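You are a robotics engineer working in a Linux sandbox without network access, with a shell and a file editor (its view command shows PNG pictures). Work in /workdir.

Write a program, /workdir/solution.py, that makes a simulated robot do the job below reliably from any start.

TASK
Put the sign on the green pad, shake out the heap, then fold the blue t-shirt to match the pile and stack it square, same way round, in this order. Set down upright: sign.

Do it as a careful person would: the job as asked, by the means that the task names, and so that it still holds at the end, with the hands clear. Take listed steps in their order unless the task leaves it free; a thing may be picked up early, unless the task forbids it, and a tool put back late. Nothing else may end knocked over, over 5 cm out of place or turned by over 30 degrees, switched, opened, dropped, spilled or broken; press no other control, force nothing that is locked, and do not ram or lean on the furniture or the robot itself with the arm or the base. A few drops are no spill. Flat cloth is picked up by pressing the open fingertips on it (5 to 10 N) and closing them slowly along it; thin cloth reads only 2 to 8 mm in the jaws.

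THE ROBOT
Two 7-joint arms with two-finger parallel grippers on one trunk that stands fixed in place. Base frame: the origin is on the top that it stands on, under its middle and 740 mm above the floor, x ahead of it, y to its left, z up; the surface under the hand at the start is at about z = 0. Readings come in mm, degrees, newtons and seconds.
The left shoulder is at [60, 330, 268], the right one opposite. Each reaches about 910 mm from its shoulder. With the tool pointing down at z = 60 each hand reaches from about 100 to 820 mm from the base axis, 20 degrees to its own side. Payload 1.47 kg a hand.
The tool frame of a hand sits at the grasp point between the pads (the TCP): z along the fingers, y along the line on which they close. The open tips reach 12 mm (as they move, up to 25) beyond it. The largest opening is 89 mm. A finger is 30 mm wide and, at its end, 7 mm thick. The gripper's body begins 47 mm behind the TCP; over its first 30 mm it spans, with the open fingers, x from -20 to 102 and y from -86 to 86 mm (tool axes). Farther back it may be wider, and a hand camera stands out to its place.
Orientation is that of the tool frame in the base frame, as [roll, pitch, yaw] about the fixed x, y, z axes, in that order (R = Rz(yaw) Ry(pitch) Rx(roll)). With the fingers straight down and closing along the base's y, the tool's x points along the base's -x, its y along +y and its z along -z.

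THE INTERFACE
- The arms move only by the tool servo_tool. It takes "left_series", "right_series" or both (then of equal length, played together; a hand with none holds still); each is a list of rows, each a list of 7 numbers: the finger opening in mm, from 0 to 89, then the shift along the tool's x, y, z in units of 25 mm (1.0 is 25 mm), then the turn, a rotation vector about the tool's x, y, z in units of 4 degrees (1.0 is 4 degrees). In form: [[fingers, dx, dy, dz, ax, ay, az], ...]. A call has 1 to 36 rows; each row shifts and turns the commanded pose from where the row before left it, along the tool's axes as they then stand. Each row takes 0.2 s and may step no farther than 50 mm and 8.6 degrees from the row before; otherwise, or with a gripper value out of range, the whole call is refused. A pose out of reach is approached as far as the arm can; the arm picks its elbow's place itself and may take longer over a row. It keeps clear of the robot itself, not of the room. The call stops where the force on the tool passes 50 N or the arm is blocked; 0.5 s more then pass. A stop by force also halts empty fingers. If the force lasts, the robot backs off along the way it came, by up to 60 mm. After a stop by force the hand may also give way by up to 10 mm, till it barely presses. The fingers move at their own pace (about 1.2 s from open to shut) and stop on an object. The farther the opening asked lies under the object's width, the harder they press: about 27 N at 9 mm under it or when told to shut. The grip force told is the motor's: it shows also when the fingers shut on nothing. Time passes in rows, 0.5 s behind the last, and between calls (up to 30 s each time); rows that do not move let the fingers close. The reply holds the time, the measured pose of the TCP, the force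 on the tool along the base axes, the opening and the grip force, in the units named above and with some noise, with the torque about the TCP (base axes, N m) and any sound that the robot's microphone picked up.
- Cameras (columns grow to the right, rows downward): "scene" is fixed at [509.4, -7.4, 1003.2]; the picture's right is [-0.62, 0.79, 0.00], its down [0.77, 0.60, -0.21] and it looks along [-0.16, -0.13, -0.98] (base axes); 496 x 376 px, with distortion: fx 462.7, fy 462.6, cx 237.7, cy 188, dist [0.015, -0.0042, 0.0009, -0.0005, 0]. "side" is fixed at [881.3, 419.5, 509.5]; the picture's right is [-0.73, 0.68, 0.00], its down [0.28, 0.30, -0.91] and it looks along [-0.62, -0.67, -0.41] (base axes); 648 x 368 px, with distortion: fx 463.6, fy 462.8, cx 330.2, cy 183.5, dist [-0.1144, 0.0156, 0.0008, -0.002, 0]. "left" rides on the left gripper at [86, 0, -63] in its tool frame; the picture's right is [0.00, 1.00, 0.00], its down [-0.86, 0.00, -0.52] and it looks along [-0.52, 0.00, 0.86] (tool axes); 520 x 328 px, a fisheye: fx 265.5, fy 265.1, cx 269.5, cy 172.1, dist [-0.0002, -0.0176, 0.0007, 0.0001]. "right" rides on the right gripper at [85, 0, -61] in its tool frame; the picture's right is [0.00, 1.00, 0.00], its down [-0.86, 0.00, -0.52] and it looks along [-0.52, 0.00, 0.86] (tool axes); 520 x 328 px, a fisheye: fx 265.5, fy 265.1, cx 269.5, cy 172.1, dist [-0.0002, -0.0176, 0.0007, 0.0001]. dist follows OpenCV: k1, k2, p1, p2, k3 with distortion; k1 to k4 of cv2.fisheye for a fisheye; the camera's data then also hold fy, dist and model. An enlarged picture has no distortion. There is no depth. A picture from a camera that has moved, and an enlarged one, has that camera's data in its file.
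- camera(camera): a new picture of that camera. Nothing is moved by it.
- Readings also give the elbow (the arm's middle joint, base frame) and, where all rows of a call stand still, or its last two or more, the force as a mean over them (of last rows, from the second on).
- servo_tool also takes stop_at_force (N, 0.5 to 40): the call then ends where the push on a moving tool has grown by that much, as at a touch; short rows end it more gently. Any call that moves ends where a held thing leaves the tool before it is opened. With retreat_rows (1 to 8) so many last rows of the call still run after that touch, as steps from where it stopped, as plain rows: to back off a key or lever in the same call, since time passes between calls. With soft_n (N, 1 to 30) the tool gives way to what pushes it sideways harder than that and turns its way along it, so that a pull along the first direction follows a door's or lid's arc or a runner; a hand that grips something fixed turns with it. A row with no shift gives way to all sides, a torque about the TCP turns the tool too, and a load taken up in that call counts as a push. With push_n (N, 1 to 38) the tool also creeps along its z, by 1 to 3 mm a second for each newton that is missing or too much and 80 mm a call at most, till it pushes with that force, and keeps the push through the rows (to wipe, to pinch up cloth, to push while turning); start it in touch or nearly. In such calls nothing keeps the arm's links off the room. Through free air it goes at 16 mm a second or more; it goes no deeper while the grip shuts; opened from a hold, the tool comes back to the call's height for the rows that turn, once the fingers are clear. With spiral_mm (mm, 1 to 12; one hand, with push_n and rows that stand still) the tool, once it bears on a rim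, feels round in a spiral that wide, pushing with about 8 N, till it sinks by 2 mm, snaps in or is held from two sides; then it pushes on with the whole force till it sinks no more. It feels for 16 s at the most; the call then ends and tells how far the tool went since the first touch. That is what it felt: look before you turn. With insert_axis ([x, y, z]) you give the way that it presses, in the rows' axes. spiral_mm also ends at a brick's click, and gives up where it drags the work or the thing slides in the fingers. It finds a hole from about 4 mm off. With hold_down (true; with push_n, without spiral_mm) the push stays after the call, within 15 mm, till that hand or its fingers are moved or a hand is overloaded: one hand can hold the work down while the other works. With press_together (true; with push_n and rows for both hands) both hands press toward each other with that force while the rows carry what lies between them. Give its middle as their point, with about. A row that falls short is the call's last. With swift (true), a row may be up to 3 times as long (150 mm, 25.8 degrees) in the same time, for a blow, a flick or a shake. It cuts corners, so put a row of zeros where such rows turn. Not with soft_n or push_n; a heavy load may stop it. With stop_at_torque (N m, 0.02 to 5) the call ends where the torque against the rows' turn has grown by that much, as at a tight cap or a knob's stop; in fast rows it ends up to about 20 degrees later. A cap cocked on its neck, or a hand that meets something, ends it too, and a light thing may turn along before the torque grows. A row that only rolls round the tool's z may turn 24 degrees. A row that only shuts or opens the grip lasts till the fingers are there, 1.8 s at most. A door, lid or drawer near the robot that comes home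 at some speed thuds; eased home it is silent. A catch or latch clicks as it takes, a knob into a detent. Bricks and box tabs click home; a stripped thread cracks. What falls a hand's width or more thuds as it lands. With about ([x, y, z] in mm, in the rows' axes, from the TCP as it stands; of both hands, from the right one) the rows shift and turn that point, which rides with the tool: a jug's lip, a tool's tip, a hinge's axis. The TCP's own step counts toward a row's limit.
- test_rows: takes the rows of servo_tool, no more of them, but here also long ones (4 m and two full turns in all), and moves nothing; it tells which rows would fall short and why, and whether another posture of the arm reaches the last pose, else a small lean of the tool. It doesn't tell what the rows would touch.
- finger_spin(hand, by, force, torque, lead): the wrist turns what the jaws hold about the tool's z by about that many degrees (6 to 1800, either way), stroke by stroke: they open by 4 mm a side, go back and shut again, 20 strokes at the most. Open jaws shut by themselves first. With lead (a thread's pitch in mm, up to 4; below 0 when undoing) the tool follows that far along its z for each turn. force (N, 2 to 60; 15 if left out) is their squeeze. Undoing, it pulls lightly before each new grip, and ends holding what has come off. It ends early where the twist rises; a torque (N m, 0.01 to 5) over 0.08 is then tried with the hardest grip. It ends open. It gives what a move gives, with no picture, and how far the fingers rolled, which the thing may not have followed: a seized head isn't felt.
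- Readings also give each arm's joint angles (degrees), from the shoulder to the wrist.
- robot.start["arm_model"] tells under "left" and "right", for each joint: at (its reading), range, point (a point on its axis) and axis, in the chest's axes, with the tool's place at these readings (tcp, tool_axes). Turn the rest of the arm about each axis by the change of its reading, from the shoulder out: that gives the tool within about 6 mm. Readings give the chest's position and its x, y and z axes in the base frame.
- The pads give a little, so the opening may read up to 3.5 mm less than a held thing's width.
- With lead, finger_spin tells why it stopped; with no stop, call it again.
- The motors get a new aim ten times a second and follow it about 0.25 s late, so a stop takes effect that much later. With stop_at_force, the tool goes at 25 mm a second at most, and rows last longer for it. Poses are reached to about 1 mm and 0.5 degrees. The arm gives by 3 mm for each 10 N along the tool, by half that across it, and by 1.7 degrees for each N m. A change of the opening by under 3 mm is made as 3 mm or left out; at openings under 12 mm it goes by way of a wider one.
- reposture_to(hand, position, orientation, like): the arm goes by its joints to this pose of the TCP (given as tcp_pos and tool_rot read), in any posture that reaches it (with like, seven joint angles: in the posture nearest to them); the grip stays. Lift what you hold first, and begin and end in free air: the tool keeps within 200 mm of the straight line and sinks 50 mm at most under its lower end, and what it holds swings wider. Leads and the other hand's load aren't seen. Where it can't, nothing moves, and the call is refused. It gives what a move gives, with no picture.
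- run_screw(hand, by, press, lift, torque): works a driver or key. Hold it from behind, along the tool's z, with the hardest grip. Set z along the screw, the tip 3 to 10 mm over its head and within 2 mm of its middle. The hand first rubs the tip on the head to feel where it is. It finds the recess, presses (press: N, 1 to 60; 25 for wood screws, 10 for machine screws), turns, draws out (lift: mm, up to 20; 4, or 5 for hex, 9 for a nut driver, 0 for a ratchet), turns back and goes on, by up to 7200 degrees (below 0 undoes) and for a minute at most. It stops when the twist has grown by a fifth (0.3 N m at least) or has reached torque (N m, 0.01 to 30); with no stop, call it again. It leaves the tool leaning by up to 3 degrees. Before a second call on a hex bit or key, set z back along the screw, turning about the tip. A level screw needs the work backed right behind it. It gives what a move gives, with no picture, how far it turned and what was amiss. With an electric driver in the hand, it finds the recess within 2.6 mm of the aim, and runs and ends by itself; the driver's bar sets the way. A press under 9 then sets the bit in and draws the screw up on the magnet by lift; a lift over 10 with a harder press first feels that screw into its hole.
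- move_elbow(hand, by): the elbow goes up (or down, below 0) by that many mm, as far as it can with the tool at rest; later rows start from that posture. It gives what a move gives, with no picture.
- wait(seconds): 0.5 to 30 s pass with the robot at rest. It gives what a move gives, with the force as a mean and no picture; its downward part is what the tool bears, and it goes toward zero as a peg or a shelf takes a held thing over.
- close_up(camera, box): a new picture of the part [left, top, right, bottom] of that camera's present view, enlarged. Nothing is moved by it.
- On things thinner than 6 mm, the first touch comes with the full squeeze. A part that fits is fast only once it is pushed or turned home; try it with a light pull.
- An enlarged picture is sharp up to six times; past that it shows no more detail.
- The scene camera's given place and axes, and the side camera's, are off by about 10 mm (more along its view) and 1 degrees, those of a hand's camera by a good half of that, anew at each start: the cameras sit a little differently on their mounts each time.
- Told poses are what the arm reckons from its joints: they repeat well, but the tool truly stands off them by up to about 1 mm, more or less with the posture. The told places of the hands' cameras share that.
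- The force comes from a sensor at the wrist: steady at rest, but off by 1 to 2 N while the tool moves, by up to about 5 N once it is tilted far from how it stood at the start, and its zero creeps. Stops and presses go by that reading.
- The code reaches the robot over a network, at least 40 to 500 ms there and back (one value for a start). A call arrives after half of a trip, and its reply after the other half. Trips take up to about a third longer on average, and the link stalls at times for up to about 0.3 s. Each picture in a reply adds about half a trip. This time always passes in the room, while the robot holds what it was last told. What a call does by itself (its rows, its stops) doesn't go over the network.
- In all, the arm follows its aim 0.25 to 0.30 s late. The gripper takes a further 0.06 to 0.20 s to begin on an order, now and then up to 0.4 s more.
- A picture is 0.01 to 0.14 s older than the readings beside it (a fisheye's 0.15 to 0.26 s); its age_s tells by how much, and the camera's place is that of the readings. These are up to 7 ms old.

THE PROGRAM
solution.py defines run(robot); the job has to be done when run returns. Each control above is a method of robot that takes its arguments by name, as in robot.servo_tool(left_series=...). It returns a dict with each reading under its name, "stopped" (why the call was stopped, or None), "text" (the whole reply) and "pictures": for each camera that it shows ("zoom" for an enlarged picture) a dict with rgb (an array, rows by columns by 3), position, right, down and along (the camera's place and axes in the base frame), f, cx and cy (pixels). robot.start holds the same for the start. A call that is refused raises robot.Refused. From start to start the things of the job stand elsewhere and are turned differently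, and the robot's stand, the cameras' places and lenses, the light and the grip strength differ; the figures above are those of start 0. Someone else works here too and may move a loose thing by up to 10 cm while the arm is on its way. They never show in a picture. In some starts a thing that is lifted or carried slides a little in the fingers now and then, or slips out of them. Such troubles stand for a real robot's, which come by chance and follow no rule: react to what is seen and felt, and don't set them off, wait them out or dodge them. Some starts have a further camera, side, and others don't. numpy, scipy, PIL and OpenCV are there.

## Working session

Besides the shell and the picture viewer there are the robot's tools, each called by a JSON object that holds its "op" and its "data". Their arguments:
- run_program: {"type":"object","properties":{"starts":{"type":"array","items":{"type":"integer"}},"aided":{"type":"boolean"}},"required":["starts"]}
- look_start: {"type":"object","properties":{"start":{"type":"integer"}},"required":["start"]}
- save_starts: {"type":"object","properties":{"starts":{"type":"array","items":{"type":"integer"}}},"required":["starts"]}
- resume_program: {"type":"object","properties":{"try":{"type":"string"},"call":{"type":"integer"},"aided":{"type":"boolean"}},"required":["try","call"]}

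Start 0 reads:
time: 0.0
left_tcp_pos: [382.9, 84.1, 297.2]
left_tool_rot: [-180.0, 0.1, -179.9]
left_force: [-0.1, 0.0, 0.0]
left_moment: [-0.01, -0.01, 0.0]
left_gripper_width: 88.7
left_grasp_force: 0.2
left_joint angles: [36.8, -14.2, 0.5, 120.3, 0.1, 73.8, -142.7]
left_elbow: [43.0, 341.9, 565.1]
right_tcp_pos: [330.6, -210.8, 357.5]
right_tool_rot: [179.9, 0.1, -180.0]
right_force: [0.0, 0.0, -0.1]
right_moment: [0.0, 0.0, 0.0]
right_gripper_width: 88.7
right_grasp_force: 0.1
right_joint angles: [61.6, -40.2, -24.6, 126.4, -15.6, 91.1, -138.0]
right_elbow: [7.1, -475.0, 522.8]
chest position: [0.1, -0.1, 268.0]
chest axes: [[1.0, 0.0004, 0.0], [-0.0004, 1.0, 0.0], [0.0, 0.0, 1.0]]
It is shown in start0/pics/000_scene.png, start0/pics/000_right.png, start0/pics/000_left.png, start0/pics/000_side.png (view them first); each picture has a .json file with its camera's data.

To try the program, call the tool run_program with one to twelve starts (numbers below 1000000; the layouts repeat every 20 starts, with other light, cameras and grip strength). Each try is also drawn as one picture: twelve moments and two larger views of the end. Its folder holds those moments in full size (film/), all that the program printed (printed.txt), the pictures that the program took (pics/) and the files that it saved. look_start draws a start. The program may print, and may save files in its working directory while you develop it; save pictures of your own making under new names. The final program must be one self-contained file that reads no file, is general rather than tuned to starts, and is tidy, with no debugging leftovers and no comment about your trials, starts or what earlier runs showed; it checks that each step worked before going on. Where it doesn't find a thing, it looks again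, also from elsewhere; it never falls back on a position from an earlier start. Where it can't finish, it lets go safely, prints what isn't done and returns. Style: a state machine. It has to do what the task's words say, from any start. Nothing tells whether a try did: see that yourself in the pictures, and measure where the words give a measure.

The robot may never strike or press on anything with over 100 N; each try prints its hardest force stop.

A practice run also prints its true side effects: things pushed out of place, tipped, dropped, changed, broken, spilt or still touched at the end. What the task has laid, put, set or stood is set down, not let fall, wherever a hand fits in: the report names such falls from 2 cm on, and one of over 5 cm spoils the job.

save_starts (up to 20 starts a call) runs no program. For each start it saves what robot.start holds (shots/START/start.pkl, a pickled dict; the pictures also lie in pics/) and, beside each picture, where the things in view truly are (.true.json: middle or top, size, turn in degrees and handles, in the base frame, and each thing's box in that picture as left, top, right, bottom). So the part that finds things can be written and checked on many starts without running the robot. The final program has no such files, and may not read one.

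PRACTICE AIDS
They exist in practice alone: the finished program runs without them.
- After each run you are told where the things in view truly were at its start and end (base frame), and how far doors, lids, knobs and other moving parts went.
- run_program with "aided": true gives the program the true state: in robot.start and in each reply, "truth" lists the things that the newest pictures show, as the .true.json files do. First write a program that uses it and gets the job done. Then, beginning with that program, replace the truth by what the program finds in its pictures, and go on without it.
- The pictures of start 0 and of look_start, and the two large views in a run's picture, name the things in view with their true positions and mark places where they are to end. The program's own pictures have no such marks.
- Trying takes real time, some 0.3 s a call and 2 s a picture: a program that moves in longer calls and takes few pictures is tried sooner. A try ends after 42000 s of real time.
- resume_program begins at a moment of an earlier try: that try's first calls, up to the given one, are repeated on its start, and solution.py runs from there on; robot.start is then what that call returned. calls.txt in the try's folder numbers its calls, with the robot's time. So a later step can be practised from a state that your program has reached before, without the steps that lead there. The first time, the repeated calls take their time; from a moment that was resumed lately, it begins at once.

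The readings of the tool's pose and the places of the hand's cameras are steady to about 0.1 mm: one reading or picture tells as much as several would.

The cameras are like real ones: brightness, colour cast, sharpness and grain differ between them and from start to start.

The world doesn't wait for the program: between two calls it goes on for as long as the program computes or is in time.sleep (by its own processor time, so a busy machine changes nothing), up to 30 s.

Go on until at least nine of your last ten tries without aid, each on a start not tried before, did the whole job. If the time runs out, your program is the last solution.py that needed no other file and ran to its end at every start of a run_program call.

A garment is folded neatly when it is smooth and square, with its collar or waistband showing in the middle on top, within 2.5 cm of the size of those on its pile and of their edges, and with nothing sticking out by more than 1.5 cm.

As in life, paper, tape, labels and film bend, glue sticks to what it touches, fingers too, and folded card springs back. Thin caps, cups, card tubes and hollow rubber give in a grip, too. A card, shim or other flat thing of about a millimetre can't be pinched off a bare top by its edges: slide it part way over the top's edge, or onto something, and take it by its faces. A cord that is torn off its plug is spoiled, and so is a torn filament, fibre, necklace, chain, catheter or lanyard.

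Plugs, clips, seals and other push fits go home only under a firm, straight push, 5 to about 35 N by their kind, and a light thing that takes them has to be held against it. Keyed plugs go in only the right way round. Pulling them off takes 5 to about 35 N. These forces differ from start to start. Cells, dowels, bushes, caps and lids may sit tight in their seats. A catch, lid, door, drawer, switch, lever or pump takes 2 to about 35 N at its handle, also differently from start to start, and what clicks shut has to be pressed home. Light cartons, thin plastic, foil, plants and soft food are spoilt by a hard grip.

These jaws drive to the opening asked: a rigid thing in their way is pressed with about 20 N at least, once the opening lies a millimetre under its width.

```bash
cd /workdir; ls -laR . | head -100; nproc; free -g; python3 -V; python3 -c "import numpy, scipy, cv2, PIL; print(numpy.__version__, scipy.__version__, cv2.__version__, PIL.__version__)"; pip list 2>/dev/null
```

```text
.:
total 16
drwxr-xr-x  4 agent agent 4096 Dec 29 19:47 .
drwxr-xr-x 22 root  root  4096 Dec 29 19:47 ..
drwxr-xr-x  2 agent agent 4096 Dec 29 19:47 pics
drwxr-xr-x  3 agent agent 4096 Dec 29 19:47 start0

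./pics:
total 8
drwxr-xr-x 2 agent agent 4096 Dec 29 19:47 .
drwxr-xr-x 4 agent agent 4096 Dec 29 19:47 ..

./start0:
total 12
drwxr-xr-x 3 agent agent 4096 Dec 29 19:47 .
drwxr-xr-x 4 agent agent 4096 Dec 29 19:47 ..
drwxr-xr-x 2 agent agent 4096 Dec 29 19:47 pics

./start0/pics:
total 1072
drwxr-xr-x 2 agent agent   4096 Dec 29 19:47 .
drwxr-xr-x 3 agent agent   4096 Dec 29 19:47 ..
-rw-r--r-- 1 agent agent    270 Jan  1  1970 000_left.json
-rw-r--r-- 1 agent agent 210710 Jan  1  1970 000_left.png
-rw-r--r-- 1 agent agent    271 Jan  1  1970 000_right.json
-rw-r--r-- 1 agent agent 214824 Jan  1  1970 000_right.png
-rw-r--r-- 1 agent agent    270 Jan  1  1970 000_scene.json
-rw-r--r-- 1 agent agent 254730 Jan  1  1970 000_scene.png
-rw-r--r-- 1 agent agent    271 Jan  1  1970 000_side.json
-rw-r--r-- 1 agent agent 382715 Jan  1  1970 000_side.png
2
               total        used        free      shared  buff/cache   available
Mem:               3           0           3           0           0           3
Swap:              0           0           0
Python 3.13.15
2.3.5 1.16.1 4.12.0 12.3.0
```

View /workdir/start0/pics/000_scene.png

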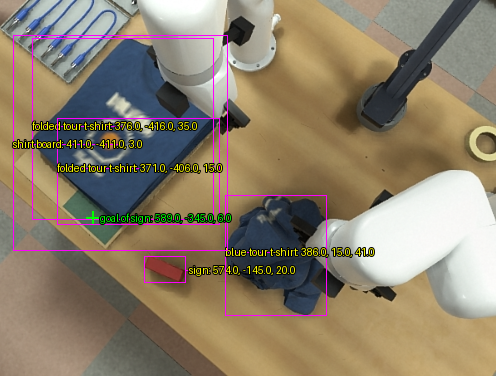

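View /workdir/start0/pics/000_side.png

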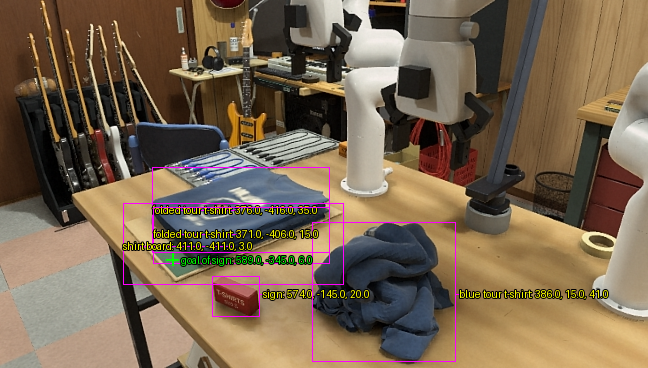

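View /workdir/start0/pics/000_left.png

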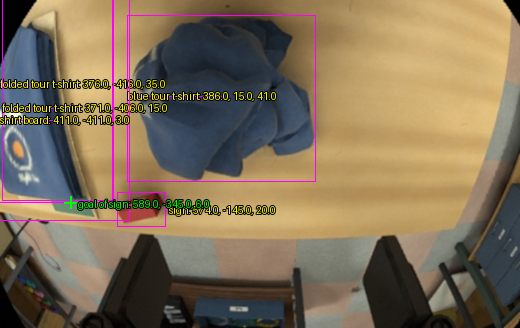

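View /workdir/start0/pics/000_right.png

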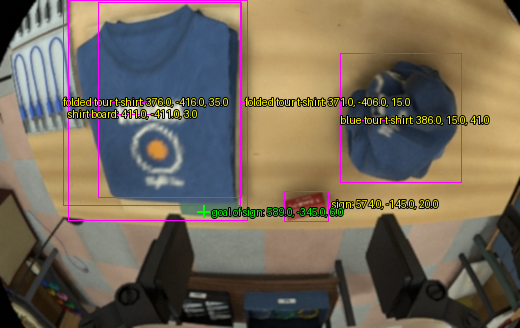

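{"op": "save_starts", "data": {"starts": [0,1,2,3,4,5,6,7,8,9,10,11,12,13,14,15,16,17,18,19]}}

```text
shots/0: start.pkl, pics/000_scene.true.json, pics/000_right.true.json, pics/000_left.true.json, pics/000_side.true.json
shots/1: start.pkl, pics/000_scene.true.json, pics/000_right.true.json, pics/000_left.true.json, pics/000_side.true.json
shots/2: start.pkl, pics/000_scene.true.json, pics/000_right.true.json, pics/000_left.true.json, pics/000_side.true.json
shots/3: start.pkl, pics/000_scene.true.json, pics/000_right.true.json, pics/000_left.true.json, pics/000_side.true.json
shots/4: start.pkl, pics/000_scene.true.json, pics/000_right.true.json, pics/000_left.true.json, pics/000_side.true.json
shots/5: start.pkl, pics/000_scene.true.json, pics/000_right.true.json, pics/000_left.true.json, pics/000_side.true.json
shots/6: start.pkl, pics/000_scene.true.json, pics/000_right.true.json, pics/000_left.true.json, pics/000_side.true.json
shots/7: start.pkl, pics/000_scene.true.json, pics/000_right.true.json, pics/000_left.true.json, pics/000_side.true.json
shots/8: start.pkl, pics/000_scene.true.json, pics/000_right.true.json, pics/000_left.true.json, pics/000_side.true.json
shots/9: start.pkl, pics/000_scene.true.json, pics/000_right.true.json, pics/000_left.true.json, pics/000_side.true.json
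shots/10: start.pkl, pics/000_scene.true.json, pics/000_right.true.json, pics/000_left.true.json, pics/000_side.true.json
shots/11: start.pkl, pics/000_scene.true.json, pics/000_right.true.json, pics/000_left.true.json, pics/000_side.true.json
shots/12: start.pkl, pics/000_scene.true.json, pics/000_right.true.json, pics/000_left.true.json, pics/000_side.true.json
shots/13: start.pkl, pics/000_scene.true.json, pics/000_right.true.json, pics/000_left.true.json, pics/000_side.true.json
shots/14: start.pkl, pics/000_scene.true.json, pics/000_right.true.json, pics/000_left.true.json, pics/000_side.true.json
shots/15: start.pkl, pics/000_scene.true.json, pics/000_right.true.json, pics/000_left.true.json, pics/000_side.true.json
shots/16: start.pkl, pics/000_scene.true.json, pics/000_right.true.json, pics/000_left.true.json, pics/000_side.true.json
shots/17: start.pkl, pics/000_scene.true.json, pics/000_right.true.json, pics/000_left.true.json, pics/000_side.true.json
shots/18: start.pkl, pics/000_scene.true.json, pics/000_right.true.json, pics/000_left.true.json, pics/000_side.true.json
shots/19: start.pkl, pics/000_scene.true.json, pics/000_right.true.json, pics/000_left.true.json, pics/000_side.true.json
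```

```bash
cd /workdir; cat start0/pics/*.json
```

```text
{"position": [296.6, 83.1, 359.3], "right": [-0.0021, 1.0, -0.0014], "down": [0.8563, 0.0025, 0.5165], "along": [0.5166, -0.0001, -0.8563], "f": 265.5, "cx": 269.5, "cy": 172.1, "fy": 265.1, "dist": [-0.0002, -0.0176, 0.0007, 0.0001], "model": "fisheye", "age_s": 0.206}{"position": [244.3, -211.3, 419.6], "right": [-0.0008, 1.0, -0.0001], "down": [0.8566, 0.0008, 0.5161], "along": [0.5161, 0.0003, -0.8566], "f": 265.5, "cx": 269.5, "cy": 172.1, "fy": 265.1, "dist": [-0.0002, -0.0176, 0.0007, 0.0001], "model": "fisheye", "age_s": 0.226}{"position": [509.4, -7.4, 1003.2], "right": [-0.618, 0.7862, 0.0], "down": [0.769, 0.6045, -0.2079], "along": [-0.1634, -0.1285, -0.9782], "f": 462.7, "cx": 237.7, "cy": 188.0, "fy": 462.6, "dist": [0.015, -0.0042, 0.0009, -0.0005, 0], "model": "radial", "age_s": 0.08}{"position": [881.3, 419.5, 509.5], "right": [-0.7308, 0.6826, 0.0], "down": [0.2778, 0.2974, -0.9134], "along": [-0.6235, -0.6675, -0.407], "f": 463.6, "cx": 330.2, "cy": 183.5, "fy": 462.8, "dist": [-0.1144, 0.0156, 0.0008, -0.002, 0], "model": "radial", "age_s": 0.08}
```

```bash
cd /workdir; ls shots/0 shots/0/pics; cat shots/0/pics/000_scene.true.json; echo; python3 -c "
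import pickle
s=pickle.load(open('shots/0/start.pkl','rb'))
for k,v in s.items():
    if k=='pictures':
        for c,p in v.items(): print(c,{a:(b if a!='rgb' else b.shape) for a,b in p.items()})
    else: print(k,repr(v))
"
```

```text
shots/0:
pics
start.pkl

shots/0/pics:
000_left.json
000_left.png
000_left.true.json
000_right.json
000_right.png
000_right.true.json
000_scene.json
000_scene.png
000_scene.true.json
000_side.json
000_side.png
000_side.true.json
{"time_s": 0.0, "things": [{"name": "sign", "centre": [574.0, -145.0, 20.0], "size": [80.0, 26.0, 40.0], "yaw": 106.0, "tilt": 0, "foot_top_z": [0.0, 40.0], "box": [144, 256, 185, 282]}, {"name": "green pad", "top": [589.0, -345.0, 6.0], "size": [130.0, 56.0], "yaw": 88.0}, {"name": "blue tour t-shirt", "centre": [386.0, 15.0, 41.0], "corners": [[283.0, 86.0, 9.0], [321.0, -70.0, 58.0], [486.0, -49.0, 8.0], [461.0, 145.0, 9.0]], "top_z": 131.0, "own_corners": [[481.0, 28.0, 9.0], [378.0, -7.0, 1.0], [472.0, 122.0, 8.0], [461.0, -49.0, 1.0]], "lies_open": 0.12, "neck": [280.0, 50.0, 4.0], "box": [225, 195, 326, 315]}, {"name": "folded tour t-shirt", "centre": [376.0, -416.0, 35.0], "size": [286.0, 372.0, 20.0], "yaw": 89.0, "tilt": 0, "foot_top_z": [26.0, 45.0], "box": [32, 38, 213, 219]}, {"name": "folded tour t-shirt", "centre": [371.0, -406.0, 15.0], "size": [286.0, 372.0, 20.0], "yaw": 87.0, "tilt": 0, "foot_top_z": [2.0, 28.0], "box": [57, 118, 219, 224]}, {"name": "shirt board", "centre": [411.0, -411.0, 3.0], "size": [290.0, 420.0, 6.0], "yaw": 88.0, "tilt": 0, "foot_top_z": [0.0, 6.0], "box": [13, 35, 227, 250]}]}
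stopped None
text 'time: 0.0\nleft_tcp_pos: [382.9, 84.1, 297.2]\nleft_tool_rot: [-180.0, 0.1, -179.9]\nleft_force: [-0.1, 0.0, 0.0]\nleft_moment: [-0.01, -0.01, 0.0]\nleft_gripper_width: 88.7\nleft_grasp_force: 0.2\nleft_joint angles: [36.8, -14.2, 0.5, 120.3, 0.1, 73.8, -142.7]\nleft_elbow: [43.0, 341.9, 565.1]\nright_tcp_pos: [330.6, -210.8, 357.5]\nright_tool_rot: [179.9, 0.1, -180.0]\nright_force: [0.0, 0.0, -0.1]\nright_moment: [0.0, 0.0, 0.0]\nright_gripper_width: 88.7\nright_grasp_force: 0.1\nright_joint angles: [61.6, -40.2, -24.6, 126.4, -15.6, 91.1, -138.0]\nright_elbow: [7.1, -475.0, 522.8]\nchest position: [0.1, -0.1, 268.0]\nchest axes: [[1.0, 0.0004, 0.0], [-0.0004, 1.0, 0.0], [0.0, 0.0, 1.0]]'
time 0.0
left_tcp_pos [382.9, 84.1, 297.2]
left_tool_rot [-180.0, 0.1, -179.9]
left_force [-0.1, 0.0, 0.0]
left_moment [-0.01, -0.01, 0.0]
left_gripper_width 88.7
left_grasp_force 0.2
left_joint angles [36.8, -14.2, 0.5, 120.3, 0.1, 73.8, -142.7]
left_elbow [43.0, 341.9, 565.1]
right_tcp_pos [330.6, -210.8, 357.5]
right_tool_rot [179.9, 0.1, -180.0]
right_force [0.0, 0.0, -0.1]
right_moment [0.0, 0.0, 0.0]
right_gripper_width 88.7
right_grasp_force 0.1
right_joint angles [61.6, -40.2, -24.6, 126.4, -15.6, 91.1, -138.0]
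right_elbow [7.1, -475.0, 522.8]
chest position [0.1, -0.1, 268.0]
chest axes [[1.0, 0.0004, 0.0], [-0.0004, 1.0, 0.0], [0.0, 0.0, 1.0]]
scene {'position': array([ 509.4,   -7.4, 1003.2]), 'right': array([-0.618 ,  0.7862,  0.    ]), 'down': array([ 0.769 ,  0.6045, -0.2079]), 'along': array([-0.1634, -0.1285, -0.9782]), 'f': 462.7, 'cx': 237.7, 'cy': 188.0, 'fy': 462.6, 'dist': array([ 0.015 , -0.0042,  0.0009, -0.0005,  0.    ]), 'model': 'radial', 'age_s': 0.08, 'rgb': (376, 496, 3)}
right {'position': array([ 244.3, -211.3,  419.6]), 'right': array([-8.e-04,  1.e+00, -1.e-04]), 'down': array([8.566e-01, 8.000e-04, 5.161e-01]), 'along': array([ 5.161e-01,  3.000e-04, -8.566e-01]), 'f': 265.5, 'cx': 269.5, 'cy': 172.1, 'fy': 265.1, 'dist': array([-0.0002, -0.0176,  0.0007,  0.0001]), 'model': 'fisheye', 'age_s': 0.226, 'rgb': (328, 520, 3)}
left {'position': array([296.6,  83.1, 359.3]), 'right': array([-0.0021,  1.    , -0.0014]), 'down': array([0.8563, 0.0025, 0.5165]), 'along': array([ 5.166e-01, -1.000e-04, -8.563e-01]), 'f': 265.5, 'cx': 269.5, 'cy': 172.1, 'fy': 265.1, 'dist': array([-0.0002, -0.0176,  0.0007,  0.0001]), 'model': 'fisheye', 'age_s': 0.206, 'rgb': (328, 520, 3)}
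side {'position': array([881.3, 419.5, 509.5]), 'right': array([-0.7308,  0.6826,  0.    ]), 'down': array([ 0.2778,  0.2974, -0.9134]), 'along': array([-0.6235, -0.6675, -0.407 ]), 'f': 463.6, 'cx': 330.2, 'cy': 183.5, 'fy': 462.8, 'dist': array([-0.1144,  0.0156,  0.0008, -0.002 ,  0.    ]), 'model': 'radial', 'age_s': 0.08, 'rgb': (368, 648, 3)}
arm_model {'left': {'at': [36.8, -14.16, 0.49, 120.33, 0.06, 73.77, -142.67], 'range': [[-175.0, 175.0], [-116.0, 118.0], [-175.0, 175.0], [-3.0, 181.0], [-175.0, 175.0], [-95.0, 178.0], [-175.0, 175.0]], 'point': [[60.0, 330.0, 0.0], [60.0, 330.0, 0.0], [2.6, 372.9, 284.1], [43.1, 342.1, 297.0], [322.1, 129.8, 276.0], [322.1, 129.8, 276.0], [382.7, 83.9, 179.1]], 'axis': [[0.0, 0.0, -1.0], [0.599, 0.8008, 0.0], [0.1959, -0.1465, -0.9696], [0.6056, 0.7958, 0.0021], [-0.7647, 0.5811, 0.2786], [0.6053, 0.796, 0.0011], [-0.0014, -0.0003, 1.0]], 'slides': [False, False, False, False, False, False, False], 'tcp': [382.9, 83.9, 29.3], 'tool_axes': [[-1.0, -0.0013, -0.0014], [-0.0013, 1.0, 0.0003], [0.0014, 0.0003, -1.0]]}, 'right': {'at': [61.63, -40.25, -24.63, 126.36, -15.59, 91.06, -137.95], 'range': [[-175.0, 175.0], [-116.0, 118.0], [-175.0, 175.0], [-3.0, 181.0], [-175.0, 175.0], [-95.0, 178.0], [-175.0, 175.0]], 'point': [[60.0, -330.0, 0.0], [60.0, -330.0, 0.0], [-29.9, -496.6, 223.7], [6.6, -474.9, 254.5], [273.9, -262.2, 336.1], [273.9, -262.2, 336.1], [330.4, -211.2, 239.2]], 'axis': [[0.0, 0.0, 1.0], [-0.8799, 0.4751, 0.0], [-0.307, -0.5685, 0.7633], [-0.6487, 0.7118, 0.2693], [0.7428, 0.6692, 0.0203], [-0.6694, 0.7429, 0.0006], [0.0009, 0.0017, -1.0]], 'slides': [False, False, False, False, False, False, False], 'tcp': [330.6, -210.9, 89.4], 'tool_axes': [[-1.0, 0.0005, -0.0009], [0.0005, 1.0, 0.0017], [0.0009, 0.0017,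 -1.0]]}}
```

```bash
cd /workdir; mkdir -p v; cat > mont.py <<'E'
import cv2,numpy as np,sys
def mont(ims,cols,w=None,labels=None):
    ims=[cv2.imread(i) if isinstance(i,str) else i for i in ims]
    if w is None: w=max(i.shape[1] for i in ims)
    ims=[cv2.resize(i,(w,int(i.shape[0]*w/i.shape[1])),interpolation=cv2.INTER_AREA if i.shape[1]>w else cv2.INTER_CUBIC) for i in ims]
    h=max(i.shape[0] for i in ims)
    rows=(len(ims)+cols-1)//cols
    o=np.zeros((rows*h,cols*w,3),np.uint8)
    for k,i in enumerate(ims):
        if i.ndim==2: i=cv2.cvtColor(i,cv2.COLOR_GRAY2BGR)
        i=i.copy()
        if labels: cv2.putText(i,str(labels[k]),(4,16),0,0.5,(0,255,255),2)
        o[k//cols*h:k//cols*h+i.shape[0],k%cols*w:k%cols*w+w]=i
    return o
if __name__=='__main__':
    import os
    out,cols,w=sys.argv[1],int(sys.argv[2]),int(sys.argv[3])
    f=sys.argv[4:]
    cv2.imwrite(out,mont(f,cols,w,[os.path.basename(x)[:-4] for x in f]))
E
python3 -c "
from mont import *
cv2.imwrite('v/a.jpg',mont([f'shots/{i}/pics/000_scene.png' for i in range(20)],4,496,list(range(20))))
cv2.imwrite('v/b.jpg',mont([f'shots/{i}/pics/000_side.png' for i in range(20)],4,496,list(range(20))))
"
```

```text
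(no output)
```

View /workdir/v/a.jpg

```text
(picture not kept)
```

View /workdir/v/b.jpg

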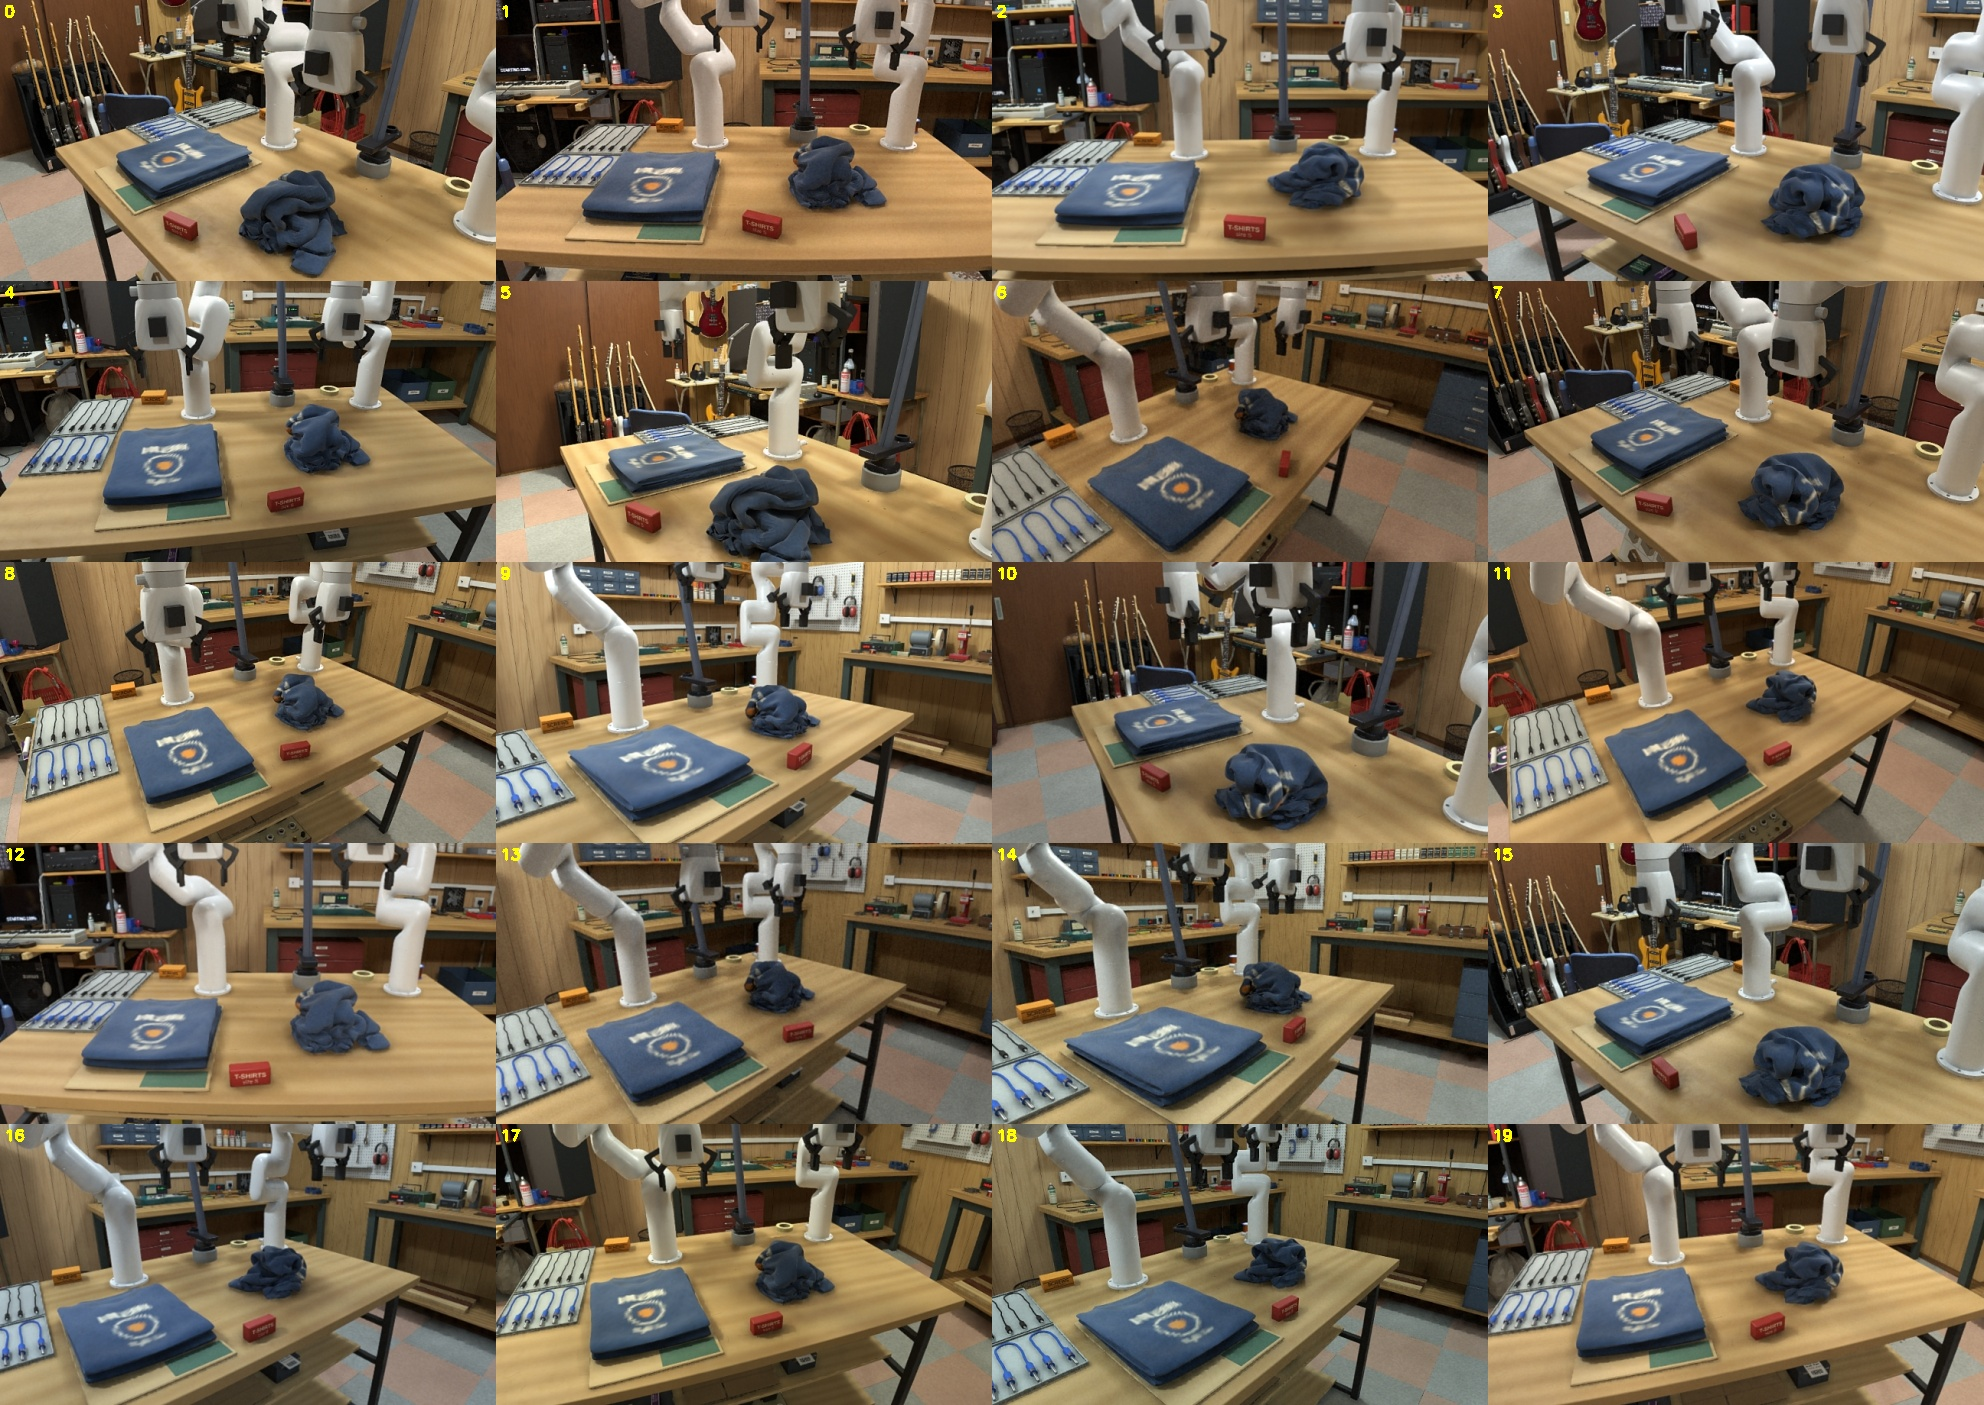

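```bash
cd /workdir; python3 -c "
import json,pickle,glob
for i in range(20):
    T={}
    for f in glob.glob(f'shots/{i}/pics/*.true.json'):
        for t in json.load(open(f))['things']:
            T[(t['name'],tuple(t.get('centre',t.get('top'))))]=t
    s=pickle.load(open(f'shots/{i}/start.pkl','rb'))
    print(i,'scene',s['pictures']['scene']['position'],s['pictures']['scene']['f'],'side',s['pictures']['side']['position'],'L',s['left_tcp_pos'],'R',s['right_tcp_pos'], s['chest position'])
    for k,t in sorted(T.items()):
        if 'blue' in k[0]: print('    heap',t['centre'],t['own_corners'],t['neck'],t['top_z'])
        else: print('   ',k[0][:6],k[1],t['size'],t['yaw'],end='')
    print()
"
```

```text
0 scene [ 509.4   -7.4 1003.2] 462.7 side [881.3 419.5 509.5] L [382.9, 84.1, 297.2] R [330.6, -210.8, 357.5] [0.1, -0.1, 268.0]
    heap [386.0, 15.0, 41.0] [[481.0, 28.0, 9.0], [378.0, -7.0, 1.0], [472.0, 122.0, 8.0], [461.0, -49.0, 1.0]] [280.0, 50.0, 4.0] 131.0
    folded (371.0, -406.0, 15.0) [286.0, 372.0, 20.0] 87.0    folded (376.0, -416.0, 35.0) [286.0, 372.0, 20.0] 89.0    green  (589.0, -345.0, 6.0) [130.0, 56.0] 88.0    shirt  (411.0, -411.0, 3.0) [290.0, 420.0, 6.0] 88.0    sign (574.0, -145.0, 20.0) [80.0, 26.0, 40.0] 106.0
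1 scene [ 487.4 -297.8 1012.7] 365.7 side [1177.2 -170.9  431.8] L [379.0, 100.0, 325.3] R [325.9, -217.0, 356.3] [0.0, 0.1, 268.0]
    heap [386.0, 15.0, 41.0] [[481.0, 28.0, 9.0], [378.0, -7.0, 1.0], [472.0, 122.0, 8.0], [461.0, -49.0, 1.0]] [280.0, 50.0, 4.0] 131.0
    folded (369.0, -418.0, 15.0) [286.0, 372.0, 20.0] 89.0    folded (375.0, -426.0, 35.0) [286.0, 372.0, 20.0] 91.0    green  (585.0, -348.0, 6.0) [130.0, 56.0] 90.0    shirt  (410.0, -420.0, 3.0) [290.0, 420.0, 6.0] 90.0    sign (573.0, -158.0, 20.0) [80.0, 26.0, 40.0] 68.0
2 scene [ 480.4   15.8 1013.1] 448.9 side [1193.8 -193.1  367. ] L [450.3, 107.6, 283.7] R [410.5, -278.9, 307.5] [-0.0, -0.2, 268.1]
    heap [374.0, 45.0, 41.0] [[279.0, 32.0, 9.0], [382.0, 67.0, 1.0], [288.0, -62.0, 8.0], [299.0, 109.0, 1.0]] [480.0, 11.0, 4.0] 131.0
    folded (369.0, -418.0, 15.0) [286.0, 372.0, 20.0] 89.0    folded (375.0, -426.0, 35.0) [286.0, 372.0, 20.0] 91.0    green  (585.0, -348.0, 6.0) [130.0, 56.0] 90.0    shirt  (410.0, -420.0, 3.0) [290.0, 420.0, 6.0] 90.0    sign (587.0, -161.0, 20.0) [80.0, 26.0, 40.0] 78.0
3 scene [ 426.2 -256.6 1023.2] 403.4 side [1057.2  283.3  414.9] L [384.5, 72.7, 324.2] R [427.2, -268.3, 363.6] [-0.1, -0.1, 267.8]
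    heap [374.0, 45.0, 41.0] [[279.0, 32.0, 9.0], [382.0, 67.0, 1.0], [288.0, -62.0, 8.0], [299.0, 109.0, 1.0]] [480.0, 11.0, 4.0] 131.0
    folded (369.0, -418.0, 15.0) [286.0, 372.0, 20.0] 89.0    folded (375.0, -426.0, 35.0) [286.0, 372.0, 20.0] 91.0    green  (585.0, -348.0, 6.0) [130.0, 56.0] 90.0    shirt  (410.0, -420.0, 3.0) [290.0, 420.0, 6.0] 90.0    sign (600.0, -146.0, 20.0) [80.0, 26.0, 40.0] 58.0
4 scene [ 349.9 -243.4 1016.7] 516.5 side [1133.2 -296.7  495.1] L [389.4, 46.5, 285.3] R [461.4, -381.2, 293.5] [-0.1, -0.0, 268.0]
    heap [386.0, 15.0, 41.0] [[481.0, 28.0, 9.0], [378.0, -7.0, 1.0], [472.0, 122.0, 8.0], [461.0, -49.0, 1.0]] [280.0, 49.0, 4.0] 131.0
    folded (370.0, -411.0, 15.0) [286.0, 372.0, 20.0] 90.0    folded (376.0, -417.0, 35.0) [286.0, 372.0, 20.0] 92.0    green  (585.0, -336.0, 6.0) [130.0, 56.0] 91.0Traceback (most recent call last):
  File "<string>", line 12, in <module>
    else: print('   ',k[0][:6],k[1],t['size'],t['yaw'],end='')
                                    ~^^^^^^^^
KeyError: 'size'
```

```bash
cd /workdir; python3 -c "
import json,pickle,glob
for i in range(4,20):
    T={}
    for f in glob.glob(f'shots/{i}/pics/*.true.json'):
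        for t in json.load(open(f))['things']:
            T[(t['name'],tuple(t.get('centre',t.get('top',[]))))]=t
    s=pickle.load(open(f'shots/{i}/start.pkl','rb'))
    print(i,'sc',s['pictures']['scene']['position'].round(),s['pictures']['scene']['f'],end=' ')
    for k,t in sorted(T.items()):
        if 'blue' in k[0]: print('heap',t['centre'][:2],t['neck'][:2],end='')
        elif 'size' in t: print(' ',k[0][:3],[int(x) for x in k[1][:2]],int(t['yaw']),end='')
        elif i==4: print(t,end='')
    print()
"; python3 -c "
import cv2
from mont import *
cv2.imwrite('v/a.jpg',mont([f'shots/{i}/pics/000_{c}.png' for i in (0,3,12,17) for c in ('left','right')],2,780))
"
```

```text
4 sc [ 350. -243. 1017.] 516.5 heap [386.0, 15.0] [280.0, 49.0]  fol [370, -411] 90  fol [376, -417] 92  gre [585, -336] 91{'name': 'patch lead', 'centre': [253.0, -637.0, 7.0], 'corners': [[201.0, -626.0, 6.0], [201.0, -653.0, 6.0], [317.0, -656.0, 10.0], [317.0, -616.0, 10.0]], 'top_z': 10.0}  pat [352, -688] 90  pat [352, -656] 90  pat [352, -616] 90  shi [411, -411] 91  sig [597, -136] 98
5 sc [ 593. -288. 1066.] 431.5 heap [386.0, 15.0] [280.0, 49.0]  gre [585, -348] 90  pat [288, -708] 90  pat [352, -800] 90  pat [352, -760] 90  pat [352, -728] 90  pat [352, -688] 90  pat [352, -656] 90  pat [352, -616] 90  pow [133, -688] 90  pow [133, -656] 90  pow [133, -616] 90  sig [577, -153] 113
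6 sc [ 541. -333.  993.] 350.3 heap [386.0, 15.0] [280.0, 50.0]  fol [369, -418] 89  fol [375, -426] 91  gre [585, -348] 90  shi [410, -420] 90  sig [581, -162] 115
7 sc [ 676.   88. 1321.] 516.5 heap [374.0, 45.0] [480.0, 11.0]  fol [374, -412] 88  fol [380, -420] 91  gre [590, -345] 89  pat [352, -616] 90  shi [414, -415] 89  sig [600, -174] 115
8 sc [ 518.  -52. 1006.] 477.7 heap [386.0, 15.0] [280.0, 50.0]  fol [378, -408] 86  fol [384, -418] 89  gre [597, -350] 87  pat [352, -728] 90  pat [352, -688] 90  pat [352, -656] 90  pat [352, -616] 90  shi [419, -414] 87  sig [564, -157] 75
9 sc [613. -74. 988.] 516.5 heap [386.0, 15.0] [280.0, 50.0]  fol [371, -414] 89  fol [378, -421] 91  gre [587, -344] 90  shi [412, -416] 90  sig [592, -158] 97
10 sc [ 516. -296. 1015.] 347.0 heap [374.0, 45.0] [480.0, 11.0]  fol [381, -409] 88  fol [387, -417] 91  gre [598, -341] 89  shi [422, -411] 89  sig [564, -148] 108
11 sc [ 525. -398.  997.] 351.4 heap [374.0, 45.0] [480.0, 11.0]  fol [386, -416] 87  fol [392, -425] 90  gre [604, -352] 89  shi [427, -420] 89  sig [574, -188] 86
12 sc [633. -48. 981.] 516.5 heap [386.0, 15.0] [280.0, 50.0]  fol [385, -415] 91  fol [390, -420] 93  gre [597, -335] 92  shi [425, -413] 92  sig [595, -184] 99
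13 sc [ 604. -190. 1005.] 410.4 heap [386.0, 15.0] [280.0, 50.0]  fol [379, -410] 85  fol [384, -421] 88  gre [598, -356] 87  shi [420, -418] 87  sig [601, -133] 65
14 sc [ 400. -246. 1023.] 422.7 heap [386.0, 15.0] [280.0, 50.0]  fol [369, -418] 89  fol [375, -426] 91  gre [585, -348] 90  shi [410, -420] 90  sig [567, -179] 95
15 sc [ 627. -182.  998.] 374.4 heap [374.0, 45.0] [480.0, 11.0]  fol [368, -406] 87  fol [374, -415] 90  gre [586, -343] 88  pat [352, -656] 90  pat [352, -616] 90  shi [409, -410] 88  sig [565, -173] 82
16 sc [ 385.  -30. 1382.] 516.5 heap [374.0, 45.0] [480.0, 11.0]  fol [369, -418] 89  fol [375, -426] 91  gre [585, -348] 90  shi [410, -420] 90  sig [590, -192] 89
17 sc [ 256.  -65. 1010.] 382.7 heap [386.0, 15.0] [280.0, 50.0]  fol [381, -415] 92  fol [386, -418] 94  gre [592, -330] 93  shi [421, -411] 93  sig [570, -132] 93
18 sc [ 652. -185.  988.] 512.6 heap [374.0, 45.0] [480.0, 11.0]  fol [377, -411] 90  fol [383, -418] 92  gre [591, -336] 91  shi [417, -411] 91  sig [562, -172] 86
19 sc [ 660. -225.  983.] 364.9 heap [374.0, 45.0] [480.0, 11.0]  fol [369, -418] 89  fol [375, -426] 91  gre [585, -348] 90  shi [410, -420] 90  sig [563, -145] 103
```

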